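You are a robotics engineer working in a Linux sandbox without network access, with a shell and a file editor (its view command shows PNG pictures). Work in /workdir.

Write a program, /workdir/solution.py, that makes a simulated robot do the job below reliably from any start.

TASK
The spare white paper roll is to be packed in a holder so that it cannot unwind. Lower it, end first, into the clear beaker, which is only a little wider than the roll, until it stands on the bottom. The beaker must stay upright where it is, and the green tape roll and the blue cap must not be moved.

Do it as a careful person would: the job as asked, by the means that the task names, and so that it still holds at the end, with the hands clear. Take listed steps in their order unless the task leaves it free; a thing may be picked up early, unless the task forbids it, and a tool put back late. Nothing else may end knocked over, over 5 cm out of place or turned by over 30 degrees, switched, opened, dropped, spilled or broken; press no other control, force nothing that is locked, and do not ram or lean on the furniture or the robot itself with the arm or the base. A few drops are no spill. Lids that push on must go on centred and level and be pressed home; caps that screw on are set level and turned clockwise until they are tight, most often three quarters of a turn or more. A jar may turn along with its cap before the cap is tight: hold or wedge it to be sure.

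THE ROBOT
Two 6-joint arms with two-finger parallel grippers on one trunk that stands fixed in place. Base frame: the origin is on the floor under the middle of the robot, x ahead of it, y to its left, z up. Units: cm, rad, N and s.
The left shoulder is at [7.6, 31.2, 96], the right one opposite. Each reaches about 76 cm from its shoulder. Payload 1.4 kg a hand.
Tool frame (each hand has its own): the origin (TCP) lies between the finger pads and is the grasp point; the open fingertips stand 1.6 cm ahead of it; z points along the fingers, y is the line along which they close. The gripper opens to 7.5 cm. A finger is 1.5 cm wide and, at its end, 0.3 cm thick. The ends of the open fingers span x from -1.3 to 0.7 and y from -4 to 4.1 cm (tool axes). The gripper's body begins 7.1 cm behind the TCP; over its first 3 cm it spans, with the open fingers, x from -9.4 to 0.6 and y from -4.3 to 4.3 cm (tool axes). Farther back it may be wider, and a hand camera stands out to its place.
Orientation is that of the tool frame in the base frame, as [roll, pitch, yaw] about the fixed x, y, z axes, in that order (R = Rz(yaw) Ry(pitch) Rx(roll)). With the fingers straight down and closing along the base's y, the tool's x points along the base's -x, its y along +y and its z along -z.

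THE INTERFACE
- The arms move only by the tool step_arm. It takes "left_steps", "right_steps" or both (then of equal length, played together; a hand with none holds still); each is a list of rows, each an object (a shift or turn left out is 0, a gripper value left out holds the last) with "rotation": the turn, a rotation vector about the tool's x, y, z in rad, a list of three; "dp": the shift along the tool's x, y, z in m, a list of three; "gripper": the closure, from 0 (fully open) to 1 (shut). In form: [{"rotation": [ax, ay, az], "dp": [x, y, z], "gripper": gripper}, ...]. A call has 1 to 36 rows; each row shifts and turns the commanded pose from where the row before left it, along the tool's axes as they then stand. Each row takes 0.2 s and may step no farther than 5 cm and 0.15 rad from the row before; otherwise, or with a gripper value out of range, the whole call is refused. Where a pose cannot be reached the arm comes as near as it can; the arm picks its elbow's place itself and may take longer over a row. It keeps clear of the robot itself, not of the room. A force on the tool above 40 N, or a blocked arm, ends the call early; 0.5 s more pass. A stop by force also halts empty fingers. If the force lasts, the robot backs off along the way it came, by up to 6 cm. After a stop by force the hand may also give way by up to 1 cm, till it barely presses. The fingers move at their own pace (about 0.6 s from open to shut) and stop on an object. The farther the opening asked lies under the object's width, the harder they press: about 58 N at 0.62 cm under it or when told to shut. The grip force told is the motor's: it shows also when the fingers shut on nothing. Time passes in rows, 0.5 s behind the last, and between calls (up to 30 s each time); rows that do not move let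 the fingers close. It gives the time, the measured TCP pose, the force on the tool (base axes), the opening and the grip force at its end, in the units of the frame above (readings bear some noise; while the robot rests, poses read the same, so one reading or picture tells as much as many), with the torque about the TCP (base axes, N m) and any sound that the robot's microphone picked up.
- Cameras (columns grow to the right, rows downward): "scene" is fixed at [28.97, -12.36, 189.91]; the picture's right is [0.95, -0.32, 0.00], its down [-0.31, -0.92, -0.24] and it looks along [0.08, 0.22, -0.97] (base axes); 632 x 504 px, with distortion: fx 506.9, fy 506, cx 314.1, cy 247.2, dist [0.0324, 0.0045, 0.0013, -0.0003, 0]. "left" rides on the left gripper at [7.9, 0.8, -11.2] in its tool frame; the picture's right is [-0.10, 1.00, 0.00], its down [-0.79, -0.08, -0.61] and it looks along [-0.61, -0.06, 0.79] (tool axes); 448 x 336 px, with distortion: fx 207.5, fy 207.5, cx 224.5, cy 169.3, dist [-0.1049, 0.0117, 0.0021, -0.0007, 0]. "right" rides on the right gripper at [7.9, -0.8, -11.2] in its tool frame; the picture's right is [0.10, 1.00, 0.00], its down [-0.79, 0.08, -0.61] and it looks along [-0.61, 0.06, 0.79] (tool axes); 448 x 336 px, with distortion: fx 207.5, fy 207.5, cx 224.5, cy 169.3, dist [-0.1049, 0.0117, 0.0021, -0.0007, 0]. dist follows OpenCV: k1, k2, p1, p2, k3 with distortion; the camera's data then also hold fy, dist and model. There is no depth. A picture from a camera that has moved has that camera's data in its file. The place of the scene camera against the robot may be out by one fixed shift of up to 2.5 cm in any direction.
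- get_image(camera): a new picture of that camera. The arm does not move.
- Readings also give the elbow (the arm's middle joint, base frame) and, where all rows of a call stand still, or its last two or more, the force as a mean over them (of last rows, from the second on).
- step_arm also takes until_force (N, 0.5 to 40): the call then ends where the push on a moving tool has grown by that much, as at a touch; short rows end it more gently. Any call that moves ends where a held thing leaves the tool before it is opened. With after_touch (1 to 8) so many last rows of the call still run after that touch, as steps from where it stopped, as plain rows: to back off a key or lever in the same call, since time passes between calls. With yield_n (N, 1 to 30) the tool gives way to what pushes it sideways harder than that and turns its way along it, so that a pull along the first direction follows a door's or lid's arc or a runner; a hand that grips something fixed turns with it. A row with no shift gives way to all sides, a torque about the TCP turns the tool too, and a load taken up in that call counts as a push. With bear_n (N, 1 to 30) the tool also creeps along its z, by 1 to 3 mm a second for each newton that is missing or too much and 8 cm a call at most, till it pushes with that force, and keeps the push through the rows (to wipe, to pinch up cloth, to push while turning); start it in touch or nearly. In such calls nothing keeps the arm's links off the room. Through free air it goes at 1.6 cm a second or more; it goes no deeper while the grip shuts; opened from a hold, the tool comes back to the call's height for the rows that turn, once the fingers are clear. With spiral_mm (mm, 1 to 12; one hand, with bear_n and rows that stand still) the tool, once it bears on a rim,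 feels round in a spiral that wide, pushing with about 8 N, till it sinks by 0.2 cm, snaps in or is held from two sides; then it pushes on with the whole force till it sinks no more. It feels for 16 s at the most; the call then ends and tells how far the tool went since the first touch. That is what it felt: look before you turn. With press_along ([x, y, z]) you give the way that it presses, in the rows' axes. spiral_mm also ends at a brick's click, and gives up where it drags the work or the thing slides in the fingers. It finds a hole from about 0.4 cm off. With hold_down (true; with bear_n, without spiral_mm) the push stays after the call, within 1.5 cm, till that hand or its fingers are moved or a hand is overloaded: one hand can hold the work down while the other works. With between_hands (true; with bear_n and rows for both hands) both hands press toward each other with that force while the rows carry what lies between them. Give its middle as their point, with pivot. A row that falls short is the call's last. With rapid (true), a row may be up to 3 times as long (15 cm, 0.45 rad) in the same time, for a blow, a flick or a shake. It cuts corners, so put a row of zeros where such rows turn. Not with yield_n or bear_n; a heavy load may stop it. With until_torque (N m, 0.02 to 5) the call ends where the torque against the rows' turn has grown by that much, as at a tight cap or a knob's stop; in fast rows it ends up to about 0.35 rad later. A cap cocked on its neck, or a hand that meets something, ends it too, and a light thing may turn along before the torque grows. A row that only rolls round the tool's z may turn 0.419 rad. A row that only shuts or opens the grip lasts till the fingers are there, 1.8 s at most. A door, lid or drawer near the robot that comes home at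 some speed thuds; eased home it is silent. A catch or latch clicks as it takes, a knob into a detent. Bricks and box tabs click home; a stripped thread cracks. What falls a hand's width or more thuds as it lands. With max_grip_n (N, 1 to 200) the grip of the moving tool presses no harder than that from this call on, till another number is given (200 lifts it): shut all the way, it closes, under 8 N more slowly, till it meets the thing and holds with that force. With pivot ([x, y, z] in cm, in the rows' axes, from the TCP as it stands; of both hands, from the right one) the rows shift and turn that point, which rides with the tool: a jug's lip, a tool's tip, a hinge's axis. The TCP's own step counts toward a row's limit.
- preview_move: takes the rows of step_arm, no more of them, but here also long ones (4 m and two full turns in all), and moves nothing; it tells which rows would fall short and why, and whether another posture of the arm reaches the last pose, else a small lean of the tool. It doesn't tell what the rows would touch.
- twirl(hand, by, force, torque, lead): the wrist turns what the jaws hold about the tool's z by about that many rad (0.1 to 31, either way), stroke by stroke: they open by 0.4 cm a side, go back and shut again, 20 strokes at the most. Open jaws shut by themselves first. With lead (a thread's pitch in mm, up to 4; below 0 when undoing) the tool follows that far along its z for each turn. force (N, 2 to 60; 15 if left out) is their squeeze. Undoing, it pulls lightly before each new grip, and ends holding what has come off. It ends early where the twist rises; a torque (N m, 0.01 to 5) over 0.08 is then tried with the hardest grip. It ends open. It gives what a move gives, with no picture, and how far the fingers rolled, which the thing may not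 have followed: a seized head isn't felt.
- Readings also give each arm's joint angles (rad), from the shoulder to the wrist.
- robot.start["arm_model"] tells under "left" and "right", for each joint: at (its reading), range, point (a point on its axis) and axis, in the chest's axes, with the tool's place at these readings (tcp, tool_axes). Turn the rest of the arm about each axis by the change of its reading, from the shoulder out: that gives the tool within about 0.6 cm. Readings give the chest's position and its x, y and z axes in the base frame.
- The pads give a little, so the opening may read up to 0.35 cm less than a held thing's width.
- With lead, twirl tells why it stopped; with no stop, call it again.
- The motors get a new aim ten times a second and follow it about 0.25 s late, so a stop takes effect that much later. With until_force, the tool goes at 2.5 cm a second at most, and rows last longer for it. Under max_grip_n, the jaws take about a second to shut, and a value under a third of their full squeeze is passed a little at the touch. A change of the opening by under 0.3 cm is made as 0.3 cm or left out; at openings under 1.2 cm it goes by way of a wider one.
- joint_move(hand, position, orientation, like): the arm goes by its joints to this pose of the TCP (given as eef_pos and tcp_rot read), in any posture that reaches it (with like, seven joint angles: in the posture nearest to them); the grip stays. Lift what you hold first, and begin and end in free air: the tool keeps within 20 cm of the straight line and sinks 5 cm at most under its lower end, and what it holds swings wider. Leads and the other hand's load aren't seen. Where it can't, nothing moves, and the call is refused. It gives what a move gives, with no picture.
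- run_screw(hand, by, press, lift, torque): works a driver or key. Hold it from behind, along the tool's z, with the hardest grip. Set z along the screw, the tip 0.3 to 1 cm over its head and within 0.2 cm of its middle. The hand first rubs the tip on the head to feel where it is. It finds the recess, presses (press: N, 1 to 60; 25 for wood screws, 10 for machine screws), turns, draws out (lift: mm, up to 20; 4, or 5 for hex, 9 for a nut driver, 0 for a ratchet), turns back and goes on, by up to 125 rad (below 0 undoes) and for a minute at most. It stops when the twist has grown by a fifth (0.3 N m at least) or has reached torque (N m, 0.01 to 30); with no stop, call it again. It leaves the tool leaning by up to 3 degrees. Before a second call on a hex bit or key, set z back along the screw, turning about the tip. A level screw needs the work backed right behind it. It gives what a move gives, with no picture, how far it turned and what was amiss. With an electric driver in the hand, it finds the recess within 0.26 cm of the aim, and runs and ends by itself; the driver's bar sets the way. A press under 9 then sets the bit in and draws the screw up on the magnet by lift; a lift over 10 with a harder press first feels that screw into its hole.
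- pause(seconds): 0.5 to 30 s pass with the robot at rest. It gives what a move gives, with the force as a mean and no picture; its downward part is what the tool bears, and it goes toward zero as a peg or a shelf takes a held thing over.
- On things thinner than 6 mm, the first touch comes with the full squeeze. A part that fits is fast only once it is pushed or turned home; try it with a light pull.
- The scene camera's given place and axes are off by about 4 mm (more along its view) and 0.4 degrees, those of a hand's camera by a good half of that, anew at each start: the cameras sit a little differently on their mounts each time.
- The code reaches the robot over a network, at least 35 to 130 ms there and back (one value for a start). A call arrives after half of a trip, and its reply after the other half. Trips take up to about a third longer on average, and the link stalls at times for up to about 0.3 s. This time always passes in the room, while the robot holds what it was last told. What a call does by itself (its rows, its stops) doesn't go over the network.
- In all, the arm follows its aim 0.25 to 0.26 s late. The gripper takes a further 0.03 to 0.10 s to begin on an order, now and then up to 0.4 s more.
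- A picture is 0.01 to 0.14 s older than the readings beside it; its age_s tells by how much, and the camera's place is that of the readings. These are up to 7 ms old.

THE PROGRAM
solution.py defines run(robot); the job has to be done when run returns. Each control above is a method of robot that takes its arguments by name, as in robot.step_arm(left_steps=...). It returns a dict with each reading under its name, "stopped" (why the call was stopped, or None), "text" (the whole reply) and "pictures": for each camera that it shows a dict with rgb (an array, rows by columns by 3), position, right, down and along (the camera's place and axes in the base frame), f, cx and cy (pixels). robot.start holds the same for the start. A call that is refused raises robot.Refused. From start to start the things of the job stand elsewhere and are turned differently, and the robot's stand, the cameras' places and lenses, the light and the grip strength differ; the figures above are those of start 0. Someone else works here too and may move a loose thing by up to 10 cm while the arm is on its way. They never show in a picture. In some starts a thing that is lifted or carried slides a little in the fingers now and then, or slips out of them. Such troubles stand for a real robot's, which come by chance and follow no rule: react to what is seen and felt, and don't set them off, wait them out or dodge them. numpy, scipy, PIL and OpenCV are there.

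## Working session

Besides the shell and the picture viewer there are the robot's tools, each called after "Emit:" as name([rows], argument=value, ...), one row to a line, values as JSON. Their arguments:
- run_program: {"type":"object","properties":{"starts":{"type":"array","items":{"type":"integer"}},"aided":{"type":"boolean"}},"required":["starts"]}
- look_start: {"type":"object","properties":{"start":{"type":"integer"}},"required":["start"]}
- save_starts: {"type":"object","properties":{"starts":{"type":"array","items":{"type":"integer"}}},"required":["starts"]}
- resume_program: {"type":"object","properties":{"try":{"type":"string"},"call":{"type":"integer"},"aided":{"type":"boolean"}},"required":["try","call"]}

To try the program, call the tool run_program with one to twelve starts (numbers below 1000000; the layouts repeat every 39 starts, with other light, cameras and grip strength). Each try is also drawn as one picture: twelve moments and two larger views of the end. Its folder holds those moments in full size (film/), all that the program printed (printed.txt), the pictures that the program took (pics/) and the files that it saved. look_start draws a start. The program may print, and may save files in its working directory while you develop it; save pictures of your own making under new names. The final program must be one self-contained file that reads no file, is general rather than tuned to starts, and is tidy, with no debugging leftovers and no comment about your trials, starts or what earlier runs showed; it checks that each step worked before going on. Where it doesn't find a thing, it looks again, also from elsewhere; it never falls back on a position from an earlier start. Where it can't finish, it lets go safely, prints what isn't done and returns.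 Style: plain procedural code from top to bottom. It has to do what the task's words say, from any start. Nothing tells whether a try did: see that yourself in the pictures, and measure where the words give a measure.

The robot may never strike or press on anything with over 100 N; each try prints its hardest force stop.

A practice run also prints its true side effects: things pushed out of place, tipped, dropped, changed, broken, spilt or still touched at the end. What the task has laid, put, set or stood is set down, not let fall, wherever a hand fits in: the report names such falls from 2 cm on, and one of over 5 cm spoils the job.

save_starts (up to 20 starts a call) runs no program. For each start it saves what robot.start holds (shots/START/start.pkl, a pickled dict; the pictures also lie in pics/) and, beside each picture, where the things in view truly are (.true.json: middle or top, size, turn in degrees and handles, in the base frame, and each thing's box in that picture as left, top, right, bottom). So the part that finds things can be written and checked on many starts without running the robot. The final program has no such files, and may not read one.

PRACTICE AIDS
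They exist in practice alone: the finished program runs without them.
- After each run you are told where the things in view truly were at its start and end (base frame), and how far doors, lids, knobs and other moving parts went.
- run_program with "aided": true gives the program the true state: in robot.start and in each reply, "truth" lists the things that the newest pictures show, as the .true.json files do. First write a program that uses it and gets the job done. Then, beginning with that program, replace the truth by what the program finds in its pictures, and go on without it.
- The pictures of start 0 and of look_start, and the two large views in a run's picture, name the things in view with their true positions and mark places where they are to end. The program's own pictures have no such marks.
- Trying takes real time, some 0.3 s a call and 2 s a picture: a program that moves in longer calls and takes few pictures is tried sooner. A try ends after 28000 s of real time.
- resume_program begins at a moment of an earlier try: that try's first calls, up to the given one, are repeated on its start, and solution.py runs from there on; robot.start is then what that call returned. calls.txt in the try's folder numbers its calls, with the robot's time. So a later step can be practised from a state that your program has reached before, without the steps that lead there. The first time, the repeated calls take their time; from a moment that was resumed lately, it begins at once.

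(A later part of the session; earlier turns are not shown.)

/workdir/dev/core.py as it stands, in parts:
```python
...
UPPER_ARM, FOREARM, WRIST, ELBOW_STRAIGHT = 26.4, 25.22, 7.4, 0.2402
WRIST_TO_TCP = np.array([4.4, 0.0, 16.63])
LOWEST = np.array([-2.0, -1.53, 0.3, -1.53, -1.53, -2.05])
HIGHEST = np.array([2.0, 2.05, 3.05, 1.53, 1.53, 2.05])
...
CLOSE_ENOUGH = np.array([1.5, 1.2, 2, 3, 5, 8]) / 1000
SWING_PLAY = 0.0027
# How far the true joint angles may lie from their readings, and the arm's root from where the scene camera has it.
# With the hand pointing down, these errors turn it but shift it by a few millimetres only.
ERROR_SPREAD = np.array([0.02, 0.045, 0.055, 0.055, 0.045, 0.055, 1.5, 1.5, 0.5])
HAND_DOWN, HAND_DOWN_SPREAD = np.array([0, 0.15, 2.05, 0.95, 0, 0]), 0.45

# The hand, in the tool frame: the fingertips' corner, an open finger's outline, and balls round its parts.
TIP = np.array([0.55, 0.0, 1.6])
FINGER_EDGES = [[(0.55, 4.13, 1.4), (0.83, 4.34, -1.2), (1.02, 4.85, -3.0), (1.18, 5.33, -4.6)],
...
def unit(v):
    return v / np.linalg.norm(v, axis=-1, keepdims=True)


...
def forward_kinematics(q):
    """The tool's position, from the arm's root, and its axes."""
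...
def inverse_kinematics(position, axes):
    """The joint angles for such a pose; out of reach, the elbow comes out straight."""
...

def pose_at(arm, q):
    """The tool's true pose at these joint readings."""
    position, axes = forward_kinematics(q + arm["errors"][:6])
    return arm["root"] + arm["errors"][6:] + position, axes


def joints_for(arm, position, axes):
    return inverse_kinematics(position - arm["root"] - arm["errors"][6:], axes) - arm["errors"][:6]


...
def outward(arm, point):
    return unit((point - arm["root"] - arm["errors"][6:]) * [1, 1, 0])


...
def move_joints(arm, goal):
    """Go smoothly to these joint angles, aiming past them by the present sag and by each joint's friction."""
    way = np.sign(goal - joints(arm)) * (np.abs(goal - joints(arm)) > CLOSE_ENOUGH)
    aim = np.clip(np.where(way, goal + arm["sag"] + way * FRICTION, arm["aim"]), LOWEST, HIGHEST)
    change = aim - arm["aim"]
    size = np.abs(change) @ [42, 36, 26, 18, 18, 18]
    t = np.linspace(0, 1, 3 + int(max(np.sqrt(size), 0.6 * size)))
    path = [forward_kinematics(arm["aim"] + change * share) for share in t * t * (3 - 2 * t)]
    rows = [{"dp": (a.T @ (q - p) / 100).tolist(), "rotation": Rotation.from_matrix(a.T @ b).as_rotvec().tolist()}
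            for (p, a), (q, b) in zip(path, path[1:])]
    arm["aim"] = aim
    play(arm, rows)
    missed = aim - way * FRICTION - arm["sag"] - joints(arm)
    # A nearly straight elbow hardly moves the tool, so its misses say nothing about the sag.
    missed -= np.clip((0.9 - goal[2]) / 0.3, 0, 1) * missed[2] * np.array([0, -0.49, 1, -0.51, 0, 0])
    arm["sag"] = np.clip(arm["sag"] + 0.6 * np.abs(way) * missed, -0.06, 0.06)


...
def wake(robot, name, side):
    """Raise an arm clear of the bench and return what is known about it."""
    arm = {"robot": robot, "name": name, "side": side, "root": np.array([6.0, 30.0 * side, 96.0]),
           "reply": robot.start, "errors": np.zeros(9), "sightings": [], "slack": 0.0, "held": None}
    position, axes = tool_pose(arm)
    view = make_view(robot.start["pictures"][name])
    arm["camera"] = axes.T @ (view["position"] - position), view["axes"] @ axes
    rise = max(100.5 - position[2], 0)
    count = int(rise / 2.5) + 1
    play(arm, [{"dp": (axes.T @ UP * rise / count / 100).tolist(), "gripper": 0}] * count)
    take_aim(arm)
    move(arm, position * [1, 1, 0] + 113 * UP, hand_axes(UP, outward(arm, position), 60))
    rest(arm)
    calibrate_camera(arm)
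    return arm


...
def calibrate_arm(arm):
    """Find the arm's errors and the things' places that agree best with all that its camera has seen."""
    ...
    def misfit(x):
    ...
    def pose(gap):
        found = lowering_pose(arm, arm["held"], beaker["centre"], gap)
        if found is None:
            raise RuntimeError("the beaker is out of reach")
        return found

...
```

```bash
cd /workdir; sed -n 420,850p dev/core.py
```

```text
# ---------------------------------------------------------------- looking

def scene_view(robot):
    return make_view(robot.get_image(camera="scene")["pictures"]["scene"])


def hand_view(arm, picture=None):
    """A picture from the hand's camera, placed in the tool frame."""
    view = make_view(picture or arm["robot"].get_image(camera=arm["name"])["pictures"][arm["name"]])
    view["position"], view["axes"] = arm["camera"]
    return view


def calibrate_camera(arm):
    """Find where the camera sits on its mount from the outline of the open fingers."""
    views = [hand_view(arm, arm["robot"].start["pictures"][arm["name"]]), hand_view(arm)]
    lines = np.array([[np.interp(np.linspace(0, len(corners) - 1, 25), range(len(corners)), k)
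                       for k in np.transpose(corners)] for corners in FINGER_EDGES]).transpose(0, 2, 1)
    lines = np.concatenate([lines, lines * [1, -1, 1]])

    def score(blur, x):
        return np.mean([edge(view, blur, line - x[:, None]) for view in views for line in lines], 0)

    arm["camera"] = arm["camera"][0] + best_fit(score, [0.7, 0.7, 0.7], 1000)[0], arm["camera"][1]


def calibrate_arm(arm):
    """Find the arm's errors and the things' places that agree best with all that its camera has seen."""
    things = list({thing["name"]: thing for thing, *_ in arm["sightings"]}.values())
    spread = np.concatenate([ERROR_SPREAD, np.repeat([thing["doubt"] for thing in things], 2)])

    def misfit(x):
        arm["errors"] = x[:9]
        parts = [x / spread, (forward_kinematics(HAND_DOWN + x[:6])[0] - forward_kinematics(HAND_DOWN)[0]) / HAND_DOWN_SPREAD]
        for thing, shift in zip(things, x[9:].reshape(-1, 2)):
            thing["centre"] = thing["found"] + [*shift, 0]
        for thing, q, centre, axis in arm["sightings"]:
            position, axes = pose_at(arm, q)
            off, ray = axes.T @ (thing["centre"] - position) - centre, centre - arm["camera"][0]
            distance, along = np.linalg.norm(ray), off @ unit(ray)
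            parts += [np.arcsinh(part) for part in ((off - along * unit(ray)) / (0.06 + 0.003 * distance),
                                                    [along / (0.0006 * distance ** 2)], (axes @ axis)[:2] / 0.02)]
        return np.concatenate(parts)

    misfit(least_squares(misfit, np.concatenate([arm["errors"], np.zeros(2 * len(things))]), x_scale="jac").x)


def grips_roll(arm):
    return 4.8 < reading(arm, "gripper_width") < 5.8


def check_held(arm):
    """Measure how the roll lies in the fingers; return the view, with the roll hidden."""
    if not grips_roll(arm):
        raise RuntimeError("the roll isn't in the fingers")
    view = hand_view(arm)
    centre, axis, score = fit_pose(roll_score, view, arm["held"][0] * [1, 0, 1], unit(arm["held"][1] * [1, 0, 1]),
                                   [1.2, 0.1, 1.2], [0.2, 0.015])
    if score < 0.4:
        raise RuntimeError("the roll can't be seen in the fingers")
    arm["held"] = centre, axis
    hide_roll(view, centre, axis)
    return view


def sight(arm, thing, shift, least):
    """Look for a thing near its place, and say whether it is there. One that stands calibrates the arm."""
    view = check_held(arm) if arm["held"] else hand_view(arm)
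    expected = to_tool(arm, thing["centre"], thing["axis"])
    lean = 0.03 * shift + (0 if thing["stands"] else 0.06)
    centre, axis, score = fit_pose(thing["score"], view, *expected, shift, lean, int(2000 * (1 + shift)))
    if score < least or np.abs(centre - expected[0]).max() > 1.27 * shift:
        return False
    if thing["stands"]:
        arm["sightings"].append((thing, joints(arm), centre, axis))
        calibrate_arm(arm)
    else:
        thing["centre"], axis = from_tool(arm, centre, axis)
        thing["axis"] = unit(2 * thing["axis"] + axis)
    return True


def viewing_pose(arm, target, spin, nearest=20):
    """The nearest pose, with the wrist turned by spin, whose camera sees the target from well above."""
    place, camera_axes = arm["camera"]
    ray = unit(np.array([-0.5 * np.sign(spin), -0.4, 1])) @ camera_axes
    for distance in range(nearest, 60, 2):
        for pitch in range(55, 0, -5):
            position = target
            for _ in range(4):
                axes = hand_axes(UP, outward(arm, position), pitch) @ turn(UP, spin)
                position = target - axes @ (place + distance * ray)
            if (joint_room(arm, position, axes) > 0.25 and lowest_point(arm, position, axes) > CLEAR_Z + 1
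                    and 0.45 < -axes[2] @ ray < 0.8):
                return position, axes
    raise RuntimeError("there is no place to look from")


def survey(arm, thing):
    """Look at a thing from one side after another until it has been seen twice."""
    seen = 0
    for spin in (70, -70, 40, -40):
        travel(arm, *viewing_pose(arm, thing["centre"], spin))
        seen += sight(arm, thing, 2.5 if seen else 5, thing["plain_to_hand"])
        if seen == 2:
            return
    raise RuntimeError(f"the {thing['name']} isn't where it was expected")


def overview(arm, spin):
    """A picture of the whole bench from a hand's camera, placed in the base frame."""
    travel(arm, *viewing_pose(arm, np.array([62.0, 8.0 + 12 * arm["side"], BENCH_Z]), spin, 36))
    view = hand_view(arm)
    position, axes = tool_pose(arm)
    view["position"], view["axes"] = position + axes @ view["position"], view["axes"] @ axes.T
    rest(arm)
    return view


def locate(arms, kinds):
    """Find a thing on the bench: with the scene camera, failing that with each hand's camera from two sides."""
    for arm, spin in [(None, 0)] * 2 + [(arm, spin) for spin in (80, -80) for arm in arms]:
        view = overview(arm, spin) if arm else scene_view(arms[0]["robot"])
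        for kind in kinds:
            centre, axis, score = scan_bench(kind, view, 2 if arm else 0.01)
            if score > kind["plain"]:
                centre[2] = kind["z"]
                return {**kind, "found": centre, "centre": centre, "doubt": 3 if arm else kind["doubt"],
                        "axis": UP if kind["stands"] else unit(axis * [1, 1, 0])}
    raise RuntimeError(f"the {kinds[0]['name']} can't be found")


BEAKER = {"name": "beaker", "score": beaker_score, "z": RIM_Z, "axes": [UP], "stands": True,
          "step": 0.4, "plain": 1.03, "plain_to_hand": 1.2, "doubt": 0.5}
STANDING_ROLL = {"name": "roll", "score": roll_score, "z": BENCH_Z + ROLL_H / 2, "axes": [UP], "stands": True,
                 "step": 0.7, "plain": 2.2, "plain_to_hand": 1.8, "doubt": 3}
LYING_ROLL = {**STANDING_ROLL, "z": BENCH_Z + ROLL_R, "axes": [turn(UP, yaw)[0] for yaw in range(0, 180, 20)],
              "stands": False, "plain": 1.9, "plain_to_hand": 1.4}


# ---------------------------------------------------------------- planning
# A grip is a pitch, the fingertips' depth past the roll's end, and how far they go past its axis.

def grip_pose(centre, axis, forward, grip):
    """The tool's pose for a grip on the end of the roll that the axis points to."""
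    pitch, depth, past = grip
    axes = hand_axes(axis, forward, pitch)
    return centre + (ROLL_H / 2 - depth) * axis + past * basis(axis, forward)[:, 0] - axes @ TIP, axes


def grip_depth(held):
    return ROLL_H / 2 - (TIP - held[0]) @ held[1]


def grip_pitch(held):
    return np.degrees(np.arctan2(-held[1][2], -held[1][0]))


def planned_hold(grip):
    """The roll's centre and axis in the tool frame with this grip."""
    position, axes = grip_pose(np.zeros(3), UP, np.array([1.0, 0.0, 0.0]), grip)
    return -axes.T @ position, axes.T @ UP


def lowering_pose(arm, held, rim, gap):
    """The tool's pose with the fingers this far over the rim and the roll as true as the reach allows; or None."""
    forward = outward(arm, rim)
    options = [(tilt, back) for tilt in range(-3, 15) for back in (0, 0.15, 0.3)]
    for tilt, back in sorted(options, key=lambda option: abs(option[0]) + 25 * option[1]):
        axis = turn(np.cross(UP, forward), -tilt) @ UP
        axes = basis(axis, forward) @ basis(held[1], UP).T
        foot = axes @ held[0] - ROLL_H / 2 * axis
        height = gap - (FINGER_UNDERSIDE @ axes[2]).min()
        ahead = max(-height - foot[2], 0) * np.tan(np.radians(tilt)) - back
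        position = rim + ahead * forward - foot * [1, 1, 0] + height * UP
        if abs(ahead) < 0.31 and reachable(arm, position, axes) and lowest_point(arm, position, axes) > BENCH_Z:
            return position, axes
    return None


def can_lower(arm, held, rim):
    """Whether the arm gets the roll, held like this, over the beaker and well down into it."""
    return (grip_depth(held) < END_GRIP + 0.35 and grip_pitch(held) < 60
            and all(lowering_pose(arm, held, rim, gap) for gap in (6, 1.5)))


def lowering_grips(arm, rim):
    """The grips with which the arm can lower the roll into the beaker, steepest first."""
    grips = []
    for pitch in range(42, 2, -2):
        held = planned_hold((pitch, END_GRIP, 0.2))
        axes = basis(UP, outward(arm, rim)) @ basis(held[1], UP).T
        spare = min(pitch / 12 - 0.6, 1.2)
        if reachable(arm, rim + spare * outward(arm, rim) + ROLL_H / 2 * UP - axes @ held[0], axes):
            grips.append((pitch, END_GRIP, 0.2))
    flat = [(2, END_GRIP - 0.15, past) for past in (0.2, 0, -0.3)]
    grips += [grip for grip in flat if lowering_pose(arm, planned_hold(grip), rim + 0.3 * outward(arm, rim), RIM_GAP)]
    return grips or [grip for grip in flat[-1:] if can_lower(arm, planned_hold(grip), rim)]


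def room_from_beaker(position, axes, rim):
    points = position + HAND_BALLS[:, :3] @ axes.T - rim
    beside, above = np.hypot(points[:, 0], points[:, 1]) - RIM_R - 0.4, points[:, 2]
    return (np.hypot(np.maximum(beside, 0), np.maximum(above, 0)) - HAND_BALLS[:, 3]).min()


def plan_pick(arm, roll, rim, view):
    """The roll's end, the direction and the grip to pick it up with, if possible one that serves for lowering too."""
    if roll["stands"]:
        grips = [grip for grip in lowering_grips(arm, rim) if grip[0] > 36] + CARRYING_GRIPS
        ways = [(UP, turn(UP, heading) @ outward(arm, roll["centre"])) for heading in (0, -15, 15, -30, 30, -50, 50)]
    else:
        grips = [(pitch, 3.1, 1.2) for pitch in (-25, -35, -45)]
        ways = [(end, turn(end, lean) @ -UP) for lean in (0, -15, 15) for end in (roll["axis"], -roll["axis"])]
    for room in (2.5, 1.0):
        for grip in grips:
            for axis, forward in ways:
                position, axes = grip_pose(roll["centre"], axis, forward, grip)
                path = [position + shift for shift in (0.8 * outward(arm, position), 2 * UP, -6 * axes[:, 2])]
                camera = position + axes @ arm["camera"][0]
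                if (all(reachable(arm, point, axes) and room_from_beaker(point, axes, rim) > room for point in path)
                        and (camera[2] > BENCH_Z + 5.7 or clutter(view, [camera]) < 0.2)):
                    return axis, forward, grip
    return None


# ---------------------------------------------------------------- the steps

def close_in(arm, roll, forward, grip):
    """Bring the open fingers round the roll by sight and grip it."""
    for back in (6, 3, 0, 0, 0, 0):
        position, axes = grip_pose(roll["centre"], roll["axis"], forward, grip)
        settle(arm, position - back * axes[:, 2], axes, 0.1 + 0.07 * back)
        if not sight(arm, roll, 0.7 + 0.15 * back, 0.5 + 0.08 * back):
            raise RuntimeError("the roll isn't where it was expected")
        off = grip_pose(roll["centre"], roll["axis"], forward, grip)[0] - tool_pose(arm)[0]
        if np.linalg.norm(off) < 0.25 and abs(off @ roll["axis"]) < 0.15:
            break
    set_opening(arm, 6)
    set_opening(arm, 0)
    arm["held"] = to_tool(arm, roll["centre"], roll["axis"] * np.sign(grip[0]))
    check_held(arm)


def pick(arm, roll, axis, forward, grip):
    roll["axis"] = axis
    position, axes = grip_pose(roll["centre"], axis, forward, grip)
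    travel(arm, position + 6 * UP - 6 * axes[:, 2], axes)
    close_in(arm, roll, forward, grip)
    rise_clear(arm)
    check_held(arm)


def hand_over(giver, taker, rim):
    """Pass the roll in the air: the other hand takes its free end, if it can with a grip for lowering."""
    facing = 35 < grip_pitch(giver["held"]) < 62
    grip = next((grip for grip in lowering_grips(taker, rim) if facing and grip[0] < 35), PASSING_GRIP)
    *place, twist = FACE_TO_FACE if facing else CROSSWISE
    centre, axis, forward = np.array(place) * [1, giver["side"], 1]
    axes = basis(-unit(axis), turn(unit(axis), twist * giver["side"]) @ -forward) @ basis(giver["held"][1], UP).T
    travel(giver, centre - axes @ giver["held"][0], axes)
    check_held(giver)
    centre, gripped_end = from_tool(giver, *giver["held"])
    roll = {**LYING_ROLL, "centre": centre, "axis": -gripped_end}
    position, axes = grip_pose(centre, roll["axis"], forward, grip)
    travel(taker, position + 2 * axis - 6 * axes[:, 2], axes)
    try:
        if not sight(taker, roll, 3, 0.6):
            raise RuntimeError("the roll can't be seen in the other hand")
        close_in(taker, roll, forward, grip)
    except RuntimeError:
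        let_go(taker)
        rest(taker)
        raise
    let_go(giver)
    rest(giver)
    check_held(taker)


def let_go(arm):
    """Open the fingers and draw them back."""
    set_opening(arm, 7.5)
    arm["held"] = None
    position, axes = tool_pose(arm)
    for back in (3, 6.5):
        move(arm, position - back * axes[:, 2], axes)


def lower_in(arm, beaker):
    """Lower the roll into the beaker until the fingers are at the rim, and let it go."""

    def pose(gap):
        found = lowering_pose(arm, arm["held"], beaker["centre"], gap)
        if found is None:
            raise RuntimeError("the beaker is out of reach")
        return found

    position, axes = pose(6)
    travel(arm, position + 1.5 * UP - 7 * outward(arm, position), axes)
    check_held(arm)
    entry = ROLL_H - grip_depth(arm["held"])
    settle(arm, *pose(entry + 1.4), 0.5)
    if not sight(arm, beaker, 0.9, 0.55):
        raise RuntimeError("the beaker isn't where it was expected")
    entry = ROLL_H - grip_depth(arm["held"])
    last = next((gap for gap in np.arange(RIM_GAP, 1.5, 0.2) if lowering_pose(arm, arm["held"], beaker["centre"], gap)), 1.5)
    for gap in (entry + 0.7, entry + 0.1, *np.linspace(entry - 0.6, last + 0.5, 5)):
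        settle(arm, *pose(gap), [0.15, 0.15, 0.45])
    settle(arm, *pose(last), 0.15)
    set_opening(arm, 6.2)
    set_opening(arm, 4.2)
    if grips_roll(arm):
        raise RuntimeError("the roll doesn't slide down")
    arm["held"] = None
    rise_clear(arm)
    set_opening(arm, 7.5)


def check_packed(arm, beaker):
    """Make sure that the roll stands on the bottom of the upright beaker."""
    sunk = RIM_Z - FLOOR_Z - ROLL_H / 2
    for spin in (70, -70, 40):
        travel(arm, *viewing_pose(arm, beaker["centre"], spin))
        view = hand_view(arm)
        rim, axis, rim_fit = fit_pose(beaker_score, view, *to_tool(arm, beaker["centre"], UP), 1.5, 0.05)
        centre, _, roll_fit = fit_pose(roll_score, view, rim - sunk * axis, axis, 1.5, 0.1)
        if rim_fit > 0.9 and roll_fit > 1.2 and abs((rim - centre) @ axis - sunk) < 1:
            return
    raise RuntimeError("the roll can't be seen on the bottom of the beaker")


def put_down(arm):
    """Set the roll down on the barest piece of the bench that the arm reaches."""
    view, (centre, axis), options = scene_view(arm["robot"]), arm["held"], []
    pitch = 55 if grip_pitch(arm["held"]) > 90 else max(grip_pitch(arm["held"]), 28)
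    for spot in (np.array([x, y, BENCH_Z]) for x in range(52, 72, 2) for y in range(-12, 32, 2)):
        forward = outward(arm, spot)
        axes = hand_axes(UP, forward, pitch)
        upright = abs(axes[2] @ axis)
        position = spot + (ROLL_H / 2 * upright + ROLL_R * np.sqrt(1 - upright ** 2)) * UP - axes @ centre
        if reachable(arm, position + 4 * UP, axes):
            options.append((clutter(view, [spot - back * forward for back in (-3, 3, 9, 14)]), position, axes))
    _, position, axes = min(options, key=lambda option: option[0])
    travel(arm, position + 10 * UP - 4 * outward(arm, position), axes)
    for height in (4, 1, 0, 0):
        move(arm, position + height * UP, axes)
    let_go(arm)


def withdraw(arms):
    """Take both hands clear of the bench; one that still has the roll keeps it."""
    for arm in arms:
        play(arm, [{}])
        if not (arm["held"] and grips_roll(arm)):
            arm["held"] = None
            set_opening(arm, 7.5)
        rise_clear(arm)
        take_aim(arm)
        rest(arm)


def fetch_roll(arms, beaker):
    """Pick the roll up from the bench, unless it is in the beaker; return the arms, the one used first."""
    roll = locate(arms, [STANDING_ROLL, LYING_ROLL])
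    arms = sorted(arms, key=lambda arm: np.linalg.norm(roll["centre"] - arm["root"]))
    if np.linalg.norm((roll["centre"] - beaker["centre"])[:2]) < 3:
        survey(arms[0], beaker)
        return arms
    view = scene_view(arms[0]["robot"])
    for arm, other in (arms, arms[::-1]):
        survey(arm, beaker)
        survey(arm, roll)
        plan = plan_pick(arm, roll, beaker["centre"], view)
        if plan is None:
            rest(arm)
            continue
        if not can_lower(arm, planned_hold(plan[2]), beaker["centre"]):
            rest(arm)
            survey(other, beaker)
            rest(other)
        pick(arm, roll, *plan)
        return arm, other
    raise RuntimeError("the roll can't be reached")


def pack_roll(arms):
    """One go at the whole job, from wherever the roll now is."""
    for arm in arms:
        arm["errors"], arm["sightings"] = np.zeros(9), []
    beaker = locate(arms, [BEAKER])
    if any(arm["held"] for arm in arms):
        arm, other = arms if arms[0]["held"] else arms[::-1]
        survey(arm, beaker)
    else:
        arm, other = fetch_roll(arms, beaker)
    for _ in range(3):
        if not arm["held"] or can_lower(arm, arm["held"], beaker["centre"]):
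            break
        if not other["sightings"]:
            rest(arm)
            survey(other, beaker)
            rest(other)
        if not any(lowering_grips(hand, beaker["centre"]) for hand in arms):
            raise RuntimeError("the beaker is out of reach")
        hand_over(arm, other, beaker["centre"])
        arm, other = other, arm
    if arm["held"]:
        lower_in(arm, beaker)
    check_packed(arm, beaker)
    rest(arm)


def run(robot):
    arms = [wake(robot, "left", 1), wake(robot, "right", -1)]
    for _ in range(ATTEMPTS):
        try:
            pack_roll(arms)
            print("Done: the roll stands on the bottom of the beaker.")
            return
        except (RuntimeError, robot.Refused) as trouble:
            print(f"Trouble: {trouble}.")
            withdraw(arms)
    for arm in arms:
        if arm["held"]:
            put_down(arm)
    withdraw(arms)
    print("Not done: the roll doesn't stand in the beaker.")
```

```bash
cd /workdir; cat dev/q19.py; echo ------; cat dev/q16.py; echo -----; cat dev/wrap.py; cat dev/rep.sh
```

```text
import sys,pickle,glob,re; sys.path.insert(0,'.')
from core import *
np.set_printoptions(precision=2, suppress=True, linewidth=220)
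D={}
for r in sorted(glob.glob('../runs/01[456]_*')):
    L=pickle.load(open(r+'/log.pkl','rb'))
    for i,e in enumerate(L[:42]):
        if e.get('q') is None or e.get('true') is None: continue
        key=(int(r.split('start')[1]),e['cam'])
        if e['held'] is not None and e['kind'] in('roll_score','none'):
            c=e['held'][0] if e['kind']=='none' else e['fit'][0]
            if np.linalg.norm(c)<5 and (e['kind']=='none' or e['fit'][2]>1): D.setdefault(key,[]).append((e['q'],c,None,e['true'],e['pos'],'h'))
            continue
        if e['kind']=='roll_score':
            if abs(e['true'][2]-92.85)>.1 or e['fit'][2]<1.5: continue
        elif e['kind']!='beaker_score' or e['fit'][2]<.9 or (r[8:],i) in (('015_start25',5),('015_start35',5),('014_start20',5),('014_start7',16),('015_start10',5)): continue
        D.setdefault(key,[]).append((e['q'],e['fit'][0],e['fit'][1],e['true'],e['pos'],e['kind'][0]))
def startq(s,name):
    st=pickle.load(open(f'../shots/{s}/start.pkl','rb')); return joints({"reply":st,"name":name,"side":1 if name=='left' else -1,"slack":0})
def pose(x,q,mode,lam=1.5):
    p,A=forward_kinematics(q+x[:6]); p=p+x[6:]
    if mode:
        b=q[2]-ELBOW_STRAIGHT; el=q[1]+b/2; u=np.array([np.sin(el)*np.cos(q[0]),np.sin(el)*np.sin(q[0]),np.cos(el)]); r=x[6:]@u; sg=25.8*np.sin(b/2)
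        e=-r*sg/(sg*sg+lam*lam); p=p+u*(51.6*(np.cos((b+e)/2)-np.cos(b/2))-r)
    return p,A
def fit(k,S,spread,mode):
    root=np.array([6.,30*(1 if k[1]=='left' else -1),96])
    def mis(x,raw=False):
        parts=[x/spread]; R=[]
        for q,c,a,t,cam,_ in S:
            p,A=pose(x,q,mode); off,ray=A.T@(t-p-root)-c,c-cam; d,al=np.linalg.norm(ray),off@unit(ray)
            if a is None: parts.append(np.arcsinh(off/.15)); R.append([np.linalg.norm(off),0,0,0]); continue
            pp=((off-al*unit(ray))/(0.06+0.003*d),[al/(0.0006*d*d)],(A@a)[:2]/.02)
            parts+=[np.arcsinh(z) for z in pp]; R.append([np.linalg.norm(off-al*unit(ray)),al,*np.degrees((A@a)[:2])])
        return np.array(R) if raw else np.concatenate(parts)
    r=least_squares(mis,np.zeros(9),x_scale='jac'); return r.x,mis(r.x,True),r.cost
if __name__=="__main__":
  T=np.zeros(4); O=[]
  for k,S in D.items():
    if len(S)<5: continue
    cs=[fit(k,S,np.array(sp),m) for sp,m in (([.05,.1,.1,.1,.1,.1,.01,.01,.01],0),([.001,.001,.001,.1,.1,.1,3,3,1],0),([.001,.001,.001,.1,.1,.1,3,3,1],1),([.01,.01,.01,.1,.1,.1,3,3,1],1))]
    x,R,c=cs[3]; q0=startq(*k); T+=[z[2] for z in cs]
    d=[forward_kinematics(q+x[:6])[0]-forward_kinematics(q)[0]+x[6:] for q in (q0,np.array([0,.14,2.06,.94,0,0]))]; O.append(np.r_[np.degrees(x[:6]),x[6:],d[0],d[1]])
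    print(k,len(S),'cost',np.array([z[2] for z in cs]),np.degrees(x[:6]),x[6:],'rms',np.sqrt((R**2).mean(0)),'sw %.1f'%q0[0],'d0',*d)
  print(T); print(np.mean(O,0)); print(np.std(O,0))
------
import sys,pickle,glob; sys.path.insert(0,'.')
from core import *
np.set_printoptions(precision=2, suppress=True, linewidth=220)
def startq(s,name):
    st=pickle.load(open(f'../shots/{s}/start.pkl','rb')); return joints({"reply":st,"name":name,"side":1 if name=='left' else -1,"slack":0})
C=[]
for r in sorted(glob.glob('../runs/01[45]_*')):
    L=pickle.load(open(r+'/log.pkl','rb')); found={}; per={}
    for e in L[:40]:
        if e['cam']=='scene' and e['kind'] in('roll_score','beaker_score'):
            if e['kind'] in found: break
            if e['true'] is not None: found[e['kind']]=(e['fit'][0]*[1,1,0]+e['true']*[0,0,1],e['true'])
        if e.get('q') is None or e.get('true') is None or e['kind'] not in found: continue
        if e['kind']=='roll_score' and e['held'] is not None:
            if np.linalg.norm(e['fit'][0])<5 and e['fit'][2]>1: per.setdefault(e['cam'],[]).append(('h',e))
            continue
        if e['kind']=='roll_score' and (abs(e['true'][2]-92.85)>.1 or e['fit'][2]<1.2): continue
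        if e['fit'][2]<.6: continue
        per.setdefault(e['cam'],[]).append((e['kind'],e))
    for cam,S in per.items(): C.append((r[8:],cam,found,S,startq(int(r.split('start')[1]),cam)))
def calib(cam,found,S,spread,qref,tol,mean):
    side=1 if cam=='left' else -1; arm={"root":np.array([6.,30*side,96])}
    kinds=sorted({k for k,_ in S}); dbt=[.5 if k[0]=='b' or len(kinds)==1 else 3 for k in kinds]; sp=np.r_[spread,np.repeat(dbt,2)]; cen={}
    def mis(x):
        arm['errors']=x[:9]; parts=[x/sp]
        for k,s in zip(kinds,x[9:].reshape(-1,2)): cen[k]=found[k][0]+[*s,0]
        if qref is not None: parts.append((forward_kinematics(qref+x[:6])[0]-forward_kinematics(qref)[0]-mean)/tol)
        for k,e in S:
            c,a=e['fit'][:2]; p,A=pose_at(arm,e['q']); off,ray=A.T@(cen[k]-p)-c,c-e['pos']; d,al=np.linalg.norm(ray),off@unit(ray)
            parts+=[np.arcsinh(z) for z in((off-al*unit(ray))/(0.06+0.003*d),[al/(0.0006*d*d)],(A@a)[:2]/.02)]
        return np.concatenate(parts)
    mis(least_squares(mis,np.zeros(len(sp)),x_scale='jac').x); return arm,cen
def evaluate(spread,ref,tol=.35,mean=0,show=False):
    E=[];Rr=[];H=[]
    for r,cam,found,S,q0 in C:
        sv=[(k,e) for k,e in S if k!='h' and e['held'] is None and np.linalg.norm(e['fit'][0]-e['pos'])>19][:4]
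        if len(sv)<2: continue
        side=1 if cam=='left' else -1
        qref={'none':None,'start':q0,'fixed':np.array([0,.14,2.06,.94,0,0])}[ref]
        arm,cen=calib(cam,found,sv,spread,qref,tol,mean); k0='beaker_score' if 'beaker_score' in cen else 'roll_score'
        shift=cen[k0]-found[k0][1]; es=[]; hs=[]
        for k,e in S:
            if any(e is f for _,f in sv): continue
            p,A=pose_at(arm,e['q'])
            if k=='h': (hs if e['true'][2]>110 else es).append(p+A@e['fit'][0]-shift-e['true'])
            elif k in cen: es.append(p+A@e['fit'][0]-cen[k])
        Rr.append(arm['errors'][6:8]-shift[:2]); H+=hs[:1]
        if es: E.append(np.array(es)[np.argmax(np.linalg.norm(es,axis=1))])
        if show: print(r,cam,np.degrees(arm['errors'][:6]),'root',Rr[-1],arm['errors'][8].round(2),'worst',E[-1] if es else '','ho',hs[:1])
    print(ref,tol,spread,'worst rms',np.sqrt((np.array(E)**2).mean(0)),'max',np.abs(E).max(0),'root',np.sqrt((np.array(Rr)**2).mean(0)),np.abs(Rr).max(0),'ho',np.sqrt((np.array(H)**2).mean(0)),np.abs(H).max(0))
if __name__=="__main__":
    evaluate(ERROR_SPREAD,'none')
    new=np.array([.02,.045,.055,.055,.045,.055,1.5,1.5,.3])
    evaluate(new,'start',show=True); evaluate(new,'fixed'); evaluate(new,'start',.35,np.array([-.25,0,.2])); evaluate(new,'start',.2); evaluate(new,'start',.6)
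    new[8]=.6;evaluate(new,'start'); new[8]=.1;evaluate(new,'start')
-----


# ================= development wrapper =================
import pickle as _pk, traceback as _tb
np.set_printoptions(precision=2, suppress=True, linewidth=200)
_LOG = []; _S = {"truth": {}, "pic": None, "arm": None}
class _Spy:
    def __init__(s, r): s._r = r; s.start = r.start; s.Refused = r.Refused
    def __getattr__(s, n):
        f = getattr(s._r, n)
        def g(**k):
            r = f(**k)
            if n == "get_image":
                _S["truth"] = {t["name"]: t for t in r.get("truth", [])}; _S["pic"] = r["pictures"][k["camera"]]; _S["cam"] = k["camera"]
                if k["camera"] == "scene": _LOG.append(dict(kind="scene", cam="scene", pic=_S["pic"], truth=_S["truth"]))
            else:
                _S["t"] = r.get("time")
                if "reach" in r["text"]: print("   !! reach", [l for l in r["text"].split("\n") if "reach" in l])
                if r.get("stopped"): print("   !! stopped", r["stopped"])
                snd = [l for l in r["text"].split("\n") if "sound" in l.lower() or "thud" in l]
                if snd: print("   !! sound", snd)
            return r
        return g
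def _true(kind):
    T = _S["truth"]
    if kind == "roll_score" and "paper roll" in T: return np.array(T["paper roll"]["centre"], float) + [0, 0, .03]
    if kind == "beaker_score" and "lab beaker" in T:
        b = T["lab beaker"]; y = np.radians(b["yaw"]); return np.array(b["centre"]) + [.2 * np.cos(y), .2 * np.sin(y), 4.8]
def _wrap(name, after=None, before=None):
    f = globals()[name]
    def g(*a, **k):
        if before: before(*a, **k)
        r = f(*a, **k)
        if after: after(r, *a, **k)
        return r
    globals()[name] = g
_wrap("hand_view", lambda r, arm, *a: _S.update(arm=arm))
def _fit(r, score, view, centre, axis, shift, lean, tries=0):
    if tries == 1000: return
    t = _true(score.__name__); arm = _S["arm"]; hand = _S["cam"] != "scene"
    w, wa = from_tool(arm, *r[:2]) if hand else r[:2]
    p, pa = from_tool(arm, centre, axis) if hand else (centre, axis)
    print(f"  fit#{len(_LOG)} {_S['cam']} {score.__name__[:4]} s={r[2]:.2f} at", w, "moved", w - p, "daxis", wa - pa, "err", None if t is None else w - t)
    _LOG.append(dict(kind=score.__name__, cam=_S["cam"], pic=_S["pic"], pos=view["position"], axes=view["axes"], clear=view["clear"] > .5, prior=(centre, axis, shift, lean), fit=r, truth=_S["truth"],
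                     q=joints(arm) if hand else None, errors=arm["errors"].copy() if hand else None, held=arm["held"] if hand else None, true=t))
_wrap("fit_pose", _fit)
def _scan(r, kind, view, *a):
    score = kind["score"]
    t = _true(score.__name__); print(f"  scan#{len(_LOG)}", score.__name__, r[0], r[1], "s=%.2f" % r[2], "err", None if t is None else r[0] - t)
    _LOG.append(dict(kind=score.__name__, cam=_S["cam"], pic=_S["pic"], pos=view["position"], axes=view["axes"], clear=view["clear"] > .5, prior=None, fit=r, truth=_S["truth"], true=t))
_wrap("scan_bench", _scan)
_wrap("calibrate_arm", lambda r, arm: print("     errors", np.degrees(arm["errors"][:6]), arm["errors"][6:], "thing", arm["sightings"][-1][0]["centre"]))
_E = []
_wrap("move", lambda r, arm, p, a: _E.append(tool_pose(arm)[0] - p))
_wrap("settle", lambda r, arm, p, a, w=0: print("  settle", p, [round(float(np.linalg.norm(e)), 2) for e in _E], "first", _E[0], "last", _E[-1], "F", reading(arm, "force"), "q3 %.2f" % joints(arm)[2], "pitch %.1f" % np.degrees(np.arcsin(-a[2, 2]))), lambda *a: _E.clear())
_settle = settle
def settle(arm, p, a, w):
    try: return _settle(arm, p, a, w)
    except RuntimeError:
        print("  FAILED settle", p, np.array(_E).round(2).tolist(), "F", reading(arm, "force"), "q", joints(arm), "goal", joints_for(arm, p, a), "aim", arm["aim"], "sag", arm["sag"] * 1000); raise
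_wrap("check_held", lambda r, arm: print("  held", arm["name"], arm["held"][0], "pitch %.1f depth %.2f w" % (grip_pitch(arm["held"]), grip_depth(arm["held"])), reading(arm, "gripper_width"), "t", _S["t"]))
_wrap("plan_pick", lambda r, *a: print("  plan", r and (r[1], r[2])))
_wrap("sight", lambda r, arm, thing, *a: r or print("  !! not seen", thing["name"], a, "#", len(_LOG) - 1))
_wrap("calibrate_camera", lambda r, arm: print("  camera", arm["camera"][0]))
def _opening(arm, w):
    if w == 6.2 and "truth" in arm["robot"].start:
        v = hand_view(arm); r, b = _true("roll_score"), _true("beaker_score")
        _LOG.append(dict(kind="none", cam=_S["cam"], pic=_S["pic"], pos=v["position"], axes=v["axes"], truth=_S["truth"], q=joints(arm), held=arm["held"], true=r))
        if r is not None and b is not None: print("  RELEASE roll-rim", r - b, "tilts", _S["truth"]["paper roll"]["tilt"], _S["truth"]["lab beaker"]["tilt"], "fall %.1f" % (r[2] - 93.25), "meant", from_tool(arm, *arm["held"])[0] - arm["sightings"][-1][0]["centre"], "depth %.2f" % grip_depth(arm["held"]))
_wrap("set_opening", lambda r, arm, w: print("  opening", w, reading(arm, "gripper_width")), _opening)
for _n in ("pick", "hand_over", "survey", "lower_in", "close_in", "check_packed", "put_down", "withdraw", "overview"):
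    _wrap(_n, None, lambda *a, _n=_n: print("==", _n, _S.get("t"), a[3] if _n == "close_in" else ""))
ATTEMPTS = 3
_run = run
def run(robot):
    import io, contextlib, sys
    out = io.StringIO()
    with contextlib.redirect_stdout(out):
        try: _run(_Spy(robot))
        except Exception: _tb.print_exc(file=sys.stdout)
    open("out.txt", "w").write(out.getvalue())
    print("\n".join(l[:150] for l in out.getvalue().split("\n") if any(k in l for k in ("RELEASE", "TROUBLE", "!!", "Error", "plan", "close_in", "Trouble", "Done", "Not done"))))
    _pk.dump(_LOG, open("log.pkl", "wb"))
#!/bin/sh
# short report of runs matching a prefix
cd /workdir; for r in runs/$1*; do echo "## $r"; grep -E "RELEASE|TROUBLE|!!|== (pick|hand_over)|Error|plan|beak|held|NOTE" $r/out.txt | sed 's/lean[^t]*t /t /; s/np.float64//g; s/array//g' | cut -c1-${2:-170}; done
```

```bash
cd /workdir/dev; cp core.py core_v4.py; python3 - <<'EOF'
s=open('core.py').read()
def rep(a,b):
    global s
    assert s.count(a)==1,(a,s.count(a)); s=s.replace(a,b)
rep('''LOWEST = np.array([-2.0, -1.53, 0.3, -1.53, -1.53, -2.05])''','''LOWEST = np.array([-2.0, -1.53, 0.4, -1.53, -1.53, -2.05])''')
rep('''SWING_PLAY = 0.0027
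# How far the true joint angles may lie from their readings, and the arm's root from where the scene camera has it.
# With the hand pointing down, these errors turn it but shift it by a few millimetres only.
ERROR_SPREAD = np.array([0.02, 0.045, 0.055, 0.055, 0.045, 0.055, 1.5, 1.5, 0.5])
HAND_DOWN, HAND_DOWN_SPREAD = np.array([0, 0.15, 2.05, 0.95, 0, 0]), 0.45
''','''SWING_PLAY = 0.0027
# The turns of the joints that bend the elbow and keep the hand on its line.
BENDING = np.array([0, -0.49, 1, -0.51, 0, 0])
# How far the true arm may lie from its readings: in each joint, at the tool with the hand pointing down,
# and as a whole against the scene camera.
ERROR_SPREAD = np.array([0.006, 0.008, 0.006, 0.05, 0.04, 0.05, 0.3, 0.3, 0.25, 1.3, 1.3])
HAND_DOWN = np.array([0, 0.14, 2.06, 0.94, 0, 0])
''')
rep('''def pose_at(arm, q):
    """The tool's true pose at these joint readings."""
    position, axes = forward_kinematics(q + arm["errors"][:6])
    return arm["root"] + arm["errors"][6:] + position, axes


def joints_for(arm, position, axes):
    return inverse_kinematics(position - arm["root"] - arm["errors"][6:], axes) - arm["errors"][:6]
''','''def set_errors(arm, errors):
    """Note the arm's errors. Those of the wrist come with a drift that cancels them where the hand points down."""
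    arm["errors"], arm["origin"] = errors[:6], arm["root"] + [*errors[9:11], 0]
    arm["drift"] = errors[6:9] + forward_kinematics(HAND_DOWN)[0] - forward_kinematics(HAND_DOWN + errors[:6])[0]


def split_drift(arm, q):
    """The drift along the line from the shoulder to the wrist, and the rest of it."""
    slope = q[1] + (q[2] - ELBOW_STRAIGHT) / 2
    line = np.array([np.sin(slope) * np.cos(q[0]), np.sin(slope) * np.sin(q[0]), np.cos(slope)])
    return arm["drift"] @ line, arm["drift"] - (arm["drift"] @ line) * line


def extra_bend(elbow, stretch):
    """By how much the elbow is bent more than it reads, with such a drift along the arm."""
    lever = (UPPER_ARM + FOREARM) / 2 * np.sin((elbow - ELBOW_STRAIGHT) / 2)
    return -stretch * lever / (lever ** 2 + 1.5 ** 2)


def pose_at(arm, q):
    """The tool's true pose at these joint readings."""
    stretch, shift = split_drift(arm, q)
    position, axes = forward_kinematics(q + arm["errors"] + extra_bend(q[2], stretch) * BENDING)
    return arm["origin"] + shift + position, axes


def joints_for(arm, position, axes):
    """The joint readings at which the tool truly has this pose."""
    stretch, shift = split_drift(arm, inverse_kinematics(position - arm["origin"] - arm["drift"], axes))
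    q = inverse_kinematics(position - arm["origin"] - shift, axes) - arm["errors"]
    readings = np.linspace(np.pi, LOWEST[2], 100)
    elbows = np.minimum.accumulate(readings + extra_bend(readings, stretch))
    return q + (np.interp(q[2], elbows[::-1], readings[::-1]) - q[2]) * BENDING
''')
rep('''    return unit((point - arm["root"] - arm["errors"][6:]) * [1, 1, 0])''','''    return unit((point - arm["origin"] - arm["drift"]) * [1, 1, 0])''')
rep('''missed[2] * np.array([0, -0.49, 1, -0.51, 0, 0])''','''missed[2] * BENDING''')
rep('''           "reply": robot.start, "errors": np.zeros(9), "sightings": [], "slack": 0.0, "held": None}
''','''           "reply": robot.start, "sightings": [], "slack": 0.0, "held": None}
    set_errors(arm, 0 * ERROR_SPREAD)
''')
rep('''        arm["errors"] = x[:9]
        parts = [x / spread, (forward_kinematics(HAND_DOWN + x[:6])[0] - forward_kinematics(HAND_DOWN)[0]) / HAND_DOWN_SPREAD]
        for thing, shift in zip(things, x[9:].reshape(-1, 2)):
''','''        set_errors(arm, x * spread)
        parts = [x]
        for thing, shift in zip(things, (x * spread)[len(ERROR_SPREAD):].reshape(-1, 2)):
''')
rep('''    misfit(least_squares(misfit, np.concatenate([arm["errors"], np.zeros(2 * len(things))]), x_scale="jac").x)''','''    misfit(least_squares(misfit, 0 * spread).x)''')
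rep('''        arm["errors"], arm["sightings"] = np.zeros(9), []
''','''        arm["sightings"] = []
        set_errors(arm, 0 * ERROR_SPREAD)
''')
open('core.py','w').write(s)
w=open('wrap.py').read()
w=w.replace('''arm["errors"][6:], "thing"''','''"drift", arm["drift"], "origin", arm["origin"] - arm["root"], "thing"''')
w=w.replace('''errors=arm["errors"].copy() if hand else None,''','''errors=(arm["errors"].copy(), arm["drift"], arm["origin"]) if hand else None,''')
open('wrap.py','w').write(w)
EOF
cat > q20.py <<'EOF'
import sys,pickle,glob,time; sys.path.insert(0,'.')
import core, core_v4, numpy as np
np.set_printoptions(precision=2, suppress=True, linewidth=220)
C=[]
for r in sorted(sum([glob.glob('../runs/%s_*'%p) for p in sys.argv[1].split(',')],[])):
    L=pickle.load(open(r+'/log.pkl','rb')); found={}; per={}
    for e in L[:40]:
        if e['cam']=='scene' and e['kind'] in('roll_score','beaker_score'):
            if e['kind'] in found: break
            if e['true'] is not None: found[e['kind']]=(e['fit'][0]*[1,1,0]+e['true']*[0,0,1],e['true'])
        if e.get('q') is None or e.get('true') is None: continue
        if e['kind']=='none': per.setdefault(e['cam'],[]).append(('h',{**e,'fit':e['held']})); continue
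        if e['kind'] not in found: continue
        if e['kind']=='roll_score' and e['held'] is not None:
            if np.linalg.norm(e['fit'][0])<5 and e['fit'][2]>1: per.setdefault(e['cam'],[]).append(('h',e))
            continue
        if e['kind']=='roll_score' and (abs(e['true'][2]-92.85)>.1 or e['fit'][2]<1.2): continue
        if e['fit'][2]<.6: continue
        per.setdefault(e['cam'],[]).append((e['kind'],e))
    for cam,S in per.items(): C.append((r[8:],cam,found,S))
def evaluate(M,label,show=False):
    E=[];H=[];T=0
    for r,cam,found,S in C:
        sv=[(k,e) for k,e in S if k!='h' and e['held'] is None and np.linalg.norm(e['fit'][0]-e['pos'])>19][:4]
        if len(sv)<2: continue
        side=1 if cam=='left' else -1
        things={k:{'name':k,'found':found[k][0],'doubt':.5 if k[0]=='b' else 3} for k,_ in sv}
        if 'beaker_score' not in things: continue
        arm={"root":np.array([6.,30*side,96]),'errors':np.zeros(9),'camera':(sv[0][1]['pos'],),'sightings':[(things[k],e['q'],*e['fit'][:2]) for k,e in sv]}
        t=time.time(); M.calibrate_arm(arm); T+=time.time()-t
        shift=things['beaker_score']['centre']-found['beaker_score'][1]; es=[]; hs=[]
        for k,e in S:
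            if any(e is f for _,f in sv): continue
            p,A=M.pose_at(arm,e['q'])
            if k=='h': (hs if e['true'][2]>110 else es).append(p+A@e['fit'][0]-shift-e['true'])
            elif k in things: es.append(p+A@e['fit'][0]-things[k]['centre'])
        H+=hs[:1]
        if es: E.append(np.array(es)[np.argmax(np.linalg.norm(es,axis=1))])
        if show: print(r,cam,np.degrees(arm['errors'][:6]),arm.get('drift'),'worst',E[-1] if es else '','ho',hs[:1])
    print(label,'worst rms',np.sqrt((np.array(E)**2).mean(0)),'mean',np.mean(E,0),'max',np.abs(E).max(0),'ho',np.sqrt((np.array(H)**2).mean(0)),np.abs(H).max(0),'t',T/len(E))
if __name__=="__main__":
    evaluate(core_v4,'v4'); evaluate(core,'v5',True)
    base=core.ERROR_SPREAD.copy()
    for name,idx,f in (('arm joints x2',[0,1,2],2),('arm joints x.3',[0,1,2],.3),('d0 x2',[6,7,8],2),('d0 x.5',[6,7,8],.5),('wrist x2',[3,4,5],2)):
        core.ERROR_SPREAD=base.copy(); core.ERROR_SPREAD[idx]*=f; evaluate(core,name)
EOF
python3 q20.py 014,015,016
```

```text
v4 worst rms [0.33 0.29 0.18] mean [0.21 0.11 0.08] max [0.8  0.66 0.38] ho [0.29 0.48 0.42] [0.55 1.53 1.03] t 0.2285970243914374
014_start0 left [-0.02  0.12 -0.01  0.11  1.6   3.8 ] [-0.01 -0.74  0.19] worst [0.1  0.16 0.11] ho []
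014_start1 right [ 0.03  0.    0.    2.09 -0.8  -2.72] [ 0.8   0.42 -0.1 ] worst  ho []
014_start10 left [-0.03  0.26 -0.    1.   -0.02  2.93] [ 0.39 -0.2   0.13] worst [0.14 0.24 0.12] ho []
014_start14 right [-0.03 -0.08  0.    2.13 -0.12 -2.06] [ 0.83  0.14 -0.12] worst [ 0.2  -0.02  0.05] ho [array([-0.04,  0.36, -0.19])]
014_start20 right [-0.   -0.06 -0.02 -3.61 -0.91 -0.6 ] [-1.54  0.3   0.32] worst  ho [array([-0.05,  0.29, -0.12])]
014_start27 left [-0.08  0.17 -0.01  2.92  1.27 -1.14] [ 1.09 -0.27 -0.1 ] worst [-0.06  0.16  0.16] ho []
014_start28 right [ 0.05  0.04  0.01  1.63 -1.28 -2.05] [ 0.65  0.52 -0.08] worst [0.1  0.1  0.27] ho [array([ 0.26,  0.26, -0.28])]
014_start3 right [ 0.03 -0.08 -0.04 -2.4  -0.2  -1.95] [-1.1   0.18  0.18] worst [ 0.32  0.2  -0.19] ho [array([ 0.29,  0.46, -0.45])]
014_start6 right [-0.01  0.02  0.   -0.59 -0.64 -0.89] [-0.28  0.23  0.09] worst [ 0.28 -0.07 -0.08] ho [array([0.08, 0.28, 0.04])]
014_start7 left [-0.02  0.03 -0.    0.57  0.3   1.13] [ 0.2  -0.16  0.08] worst [ 0.09 -0.08 -0.05] ho []
014_start8 left [0.   0.19 0.03 2.28 0.84 1.79] [ 0.99 -0.37 -0.07] worst [-0.31  0.21 -0.13] ho []
014_start9 right [0.05 0.15 0.06 4.98 0.44 0.25] [ 2.06 -0.17 -0.36] worst [ 0.01  0.12 -0.14] ho [array([ 0.06,  0.02, -0.18])]
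015_start1 left [-0.04  0.07 -0.    0.55 -0.77  1.36] [0.17 0.15 0.06] worst [-0.24  0.04  0.16] ho [array([ 0.3 , -0.28, -0.31])]
015_start1 right [ 0.04  0.04 -0.    1.98 -0.82 -3.1 ] [ 0.7   0.44 -0.1 ] worst [ 0.25 -0.05  0.1 ] ho [array([ 0.29, -0.08,  0.59])]
015_start10 left [-0.05  0.21  0.03  0.8   2.7  -0.31] [ 0.3  -0.71 -0.01] worst [-0.26  0.56 -0.15] ho []
015_start20 left [-0.    0.05  0.01  0.59 -1.75 -2.23] [0.27 0.67 0.08] worst [ 0.   -0.29  0.  ] ho [array([ 0.46, -1.13, -0.9 ])]
015_start20 right [ 0.01  0.01 -0.05 -4.17 -1.56 -1.28] [-1.82  0.52  0.25] worst  ho [array([-0.18,  0.28,  0.73])]
015_start25 left [-0.03 -0.01  0.02  1.6   1.67 -0.39] [ 0.57 -0.41 -0.21] worst [ 0.03  0.42 -0.03] ho []
015_start3 left [-0.05  0.3   0.01  1.95 -0.05  1.78] [ 0.82 -0.12  0.09] worst [ 0.16 -0.15  0.08] ho [array([-0.09, -0.18, -0.01])]
015_start3 right [ 0.02 -0.06 -0.04 -2.75 -0.55 -1.87] [-1.23  0.27  0.2 ] worst [0.37 0.17 0.21] ho [array([0.4 , 0.  , 0.64])]
015_start35 left [0.02 0.11 0.03 0.64 2.32 2.76] [ 0.3  -0.85  0.01] worst [ 0.24  0.29 -0.08] ho []
016_start12 left [-0.04  0.11  0.    1.41 -0.77 -1.7 ] [0.57 0.35 0.05] worst [ 0.21  0.1  -0.22] ho [array([-0.07,  0.03,  0.12])]
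016_start12 right [ 0.01 -0.1  -0.    2.46  0.96 -1.55] [ 0.95 -0.21 -0.12] worst [0.17 0.26 0.26] ho [array([ 0.11,  0.11, -0.38])]
016_start14 left [-0.11 -0.02 -0.05 -0.51  0.67 -0.53] [-0.3  -0.16  0.11] worst [-0.1   0.31 -0.15] ho [array([-0.39,  0.49,  0.26])]
016_start14 right [-0.02 -0.11 -0.02  2.17 -0.14 -1.99] [ 0.76  0.11 -0.14] worst [0.43 0.05 0.13] ho [array([ 0.13,  0.23, -0.28])]
016_start20 left [-0.01  0.03  0.01  0.54 -1.67 -2.12] [0.24 0.64 0.06] worst [-0.22 -0.27 -0.05] ho [array([-0.03, -0.5 ,  0.45])]
016_start20 right [ 0.01  0.08 -0.05 -4.19 -1.31 -1.46] [-1.84  0.44  0.24] worst [0.06 0.07 0.05] ho [array([-0.12,  0.38, -0.31])]
016_start22 left [-0.01  0.04 -0.    0.63  1.25  1.37] [ 0.22 -0.44  0.14] worst [-0.2  -0.21 -0.15] ho [array([ 0.22, -0.24,  0.24])]
016_start22 right [0.05 0.14 0.06 3.34 0.16 5.02] [ 1.4  -0.42 -0.22] worst [ 0.47  0.45 -0.12] ho [array([ 0.24,  0.42, -0.41])]
016_start28 left [ 0.02  0.15 -0.    0.89  1.15  0.29] [ 0.37 -0.33  0.07] worst [-0.17  0.02 -0.22] ho [array([ 0.22, -0.24,  0.38])]
016_start28 right [ 0.04  0.11  0.02  1.44 -1.41 -2.35] [ 0.58  0.59 -0.09] worst [-0.07  0.3   0.17] ho [array([ 0.09,  0.3 , -0.35])]
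016_start7 left [-0.03  0.05  0.01  0.53 -0.07  1.71] [ 0.19 -0.1   0.06] worst [ 0.19 -0.1  -0.  ] ho []
016_start7 right [ 0.03 -0.1  -0.05 -3.27 -0.47  1.28] [-1.45  0.04  0.32] worst  ho []
v5 worst rms [0.22 0.23 0.14] mean [0.08 0.1  0.  ] max [0.47 0.56 0.27] ho [0.22 0.38 0.41] [0.46 1.13 0.9 ] t 0.2459597998651965
arm joints x2 worst rms [0.23 0.25 0.15] mean [0.08 0.12 0.01] max [0.51 0.65 0.28] ho [0.23 0.37 0.41] [0.46 1.09 0.9 ] t 0.2370848984553896
arm joints x.3 worst rms [0.22 0.23 0.14] mean [0.09 0.08 0.01] max [0.46 0.57 0.28] ho [0.22 0.38 0.41] [0.46 1.14 0.89] t 0.29237479999147614
d0 x2 worst rms [0.24 0.23 0.13] mean [0.08 0.09 0.03] max [0.47 0.58 0.29] ho [0.24 0.39 0.4 ] [0.51 1.18 0.79] t 0.22951177070880757
d0 x.5 worst rms [0.22 0.23 0.15] mean [ 0.07  0.11 -0.02] max [0.47 0.55 0.26] ho [0.22 0.37 0.41] [0.45 1.11 0.96] t 0.2425567857150374
wrist x2 worst rms [0.24 0.25 0.14] mean [ 0.05  0.11 -0.01] max [0.66 0.69 0.27] ho [0.24 0.4  0.41] [0.46 0.87 0.71] t 0.23434162139892578
```

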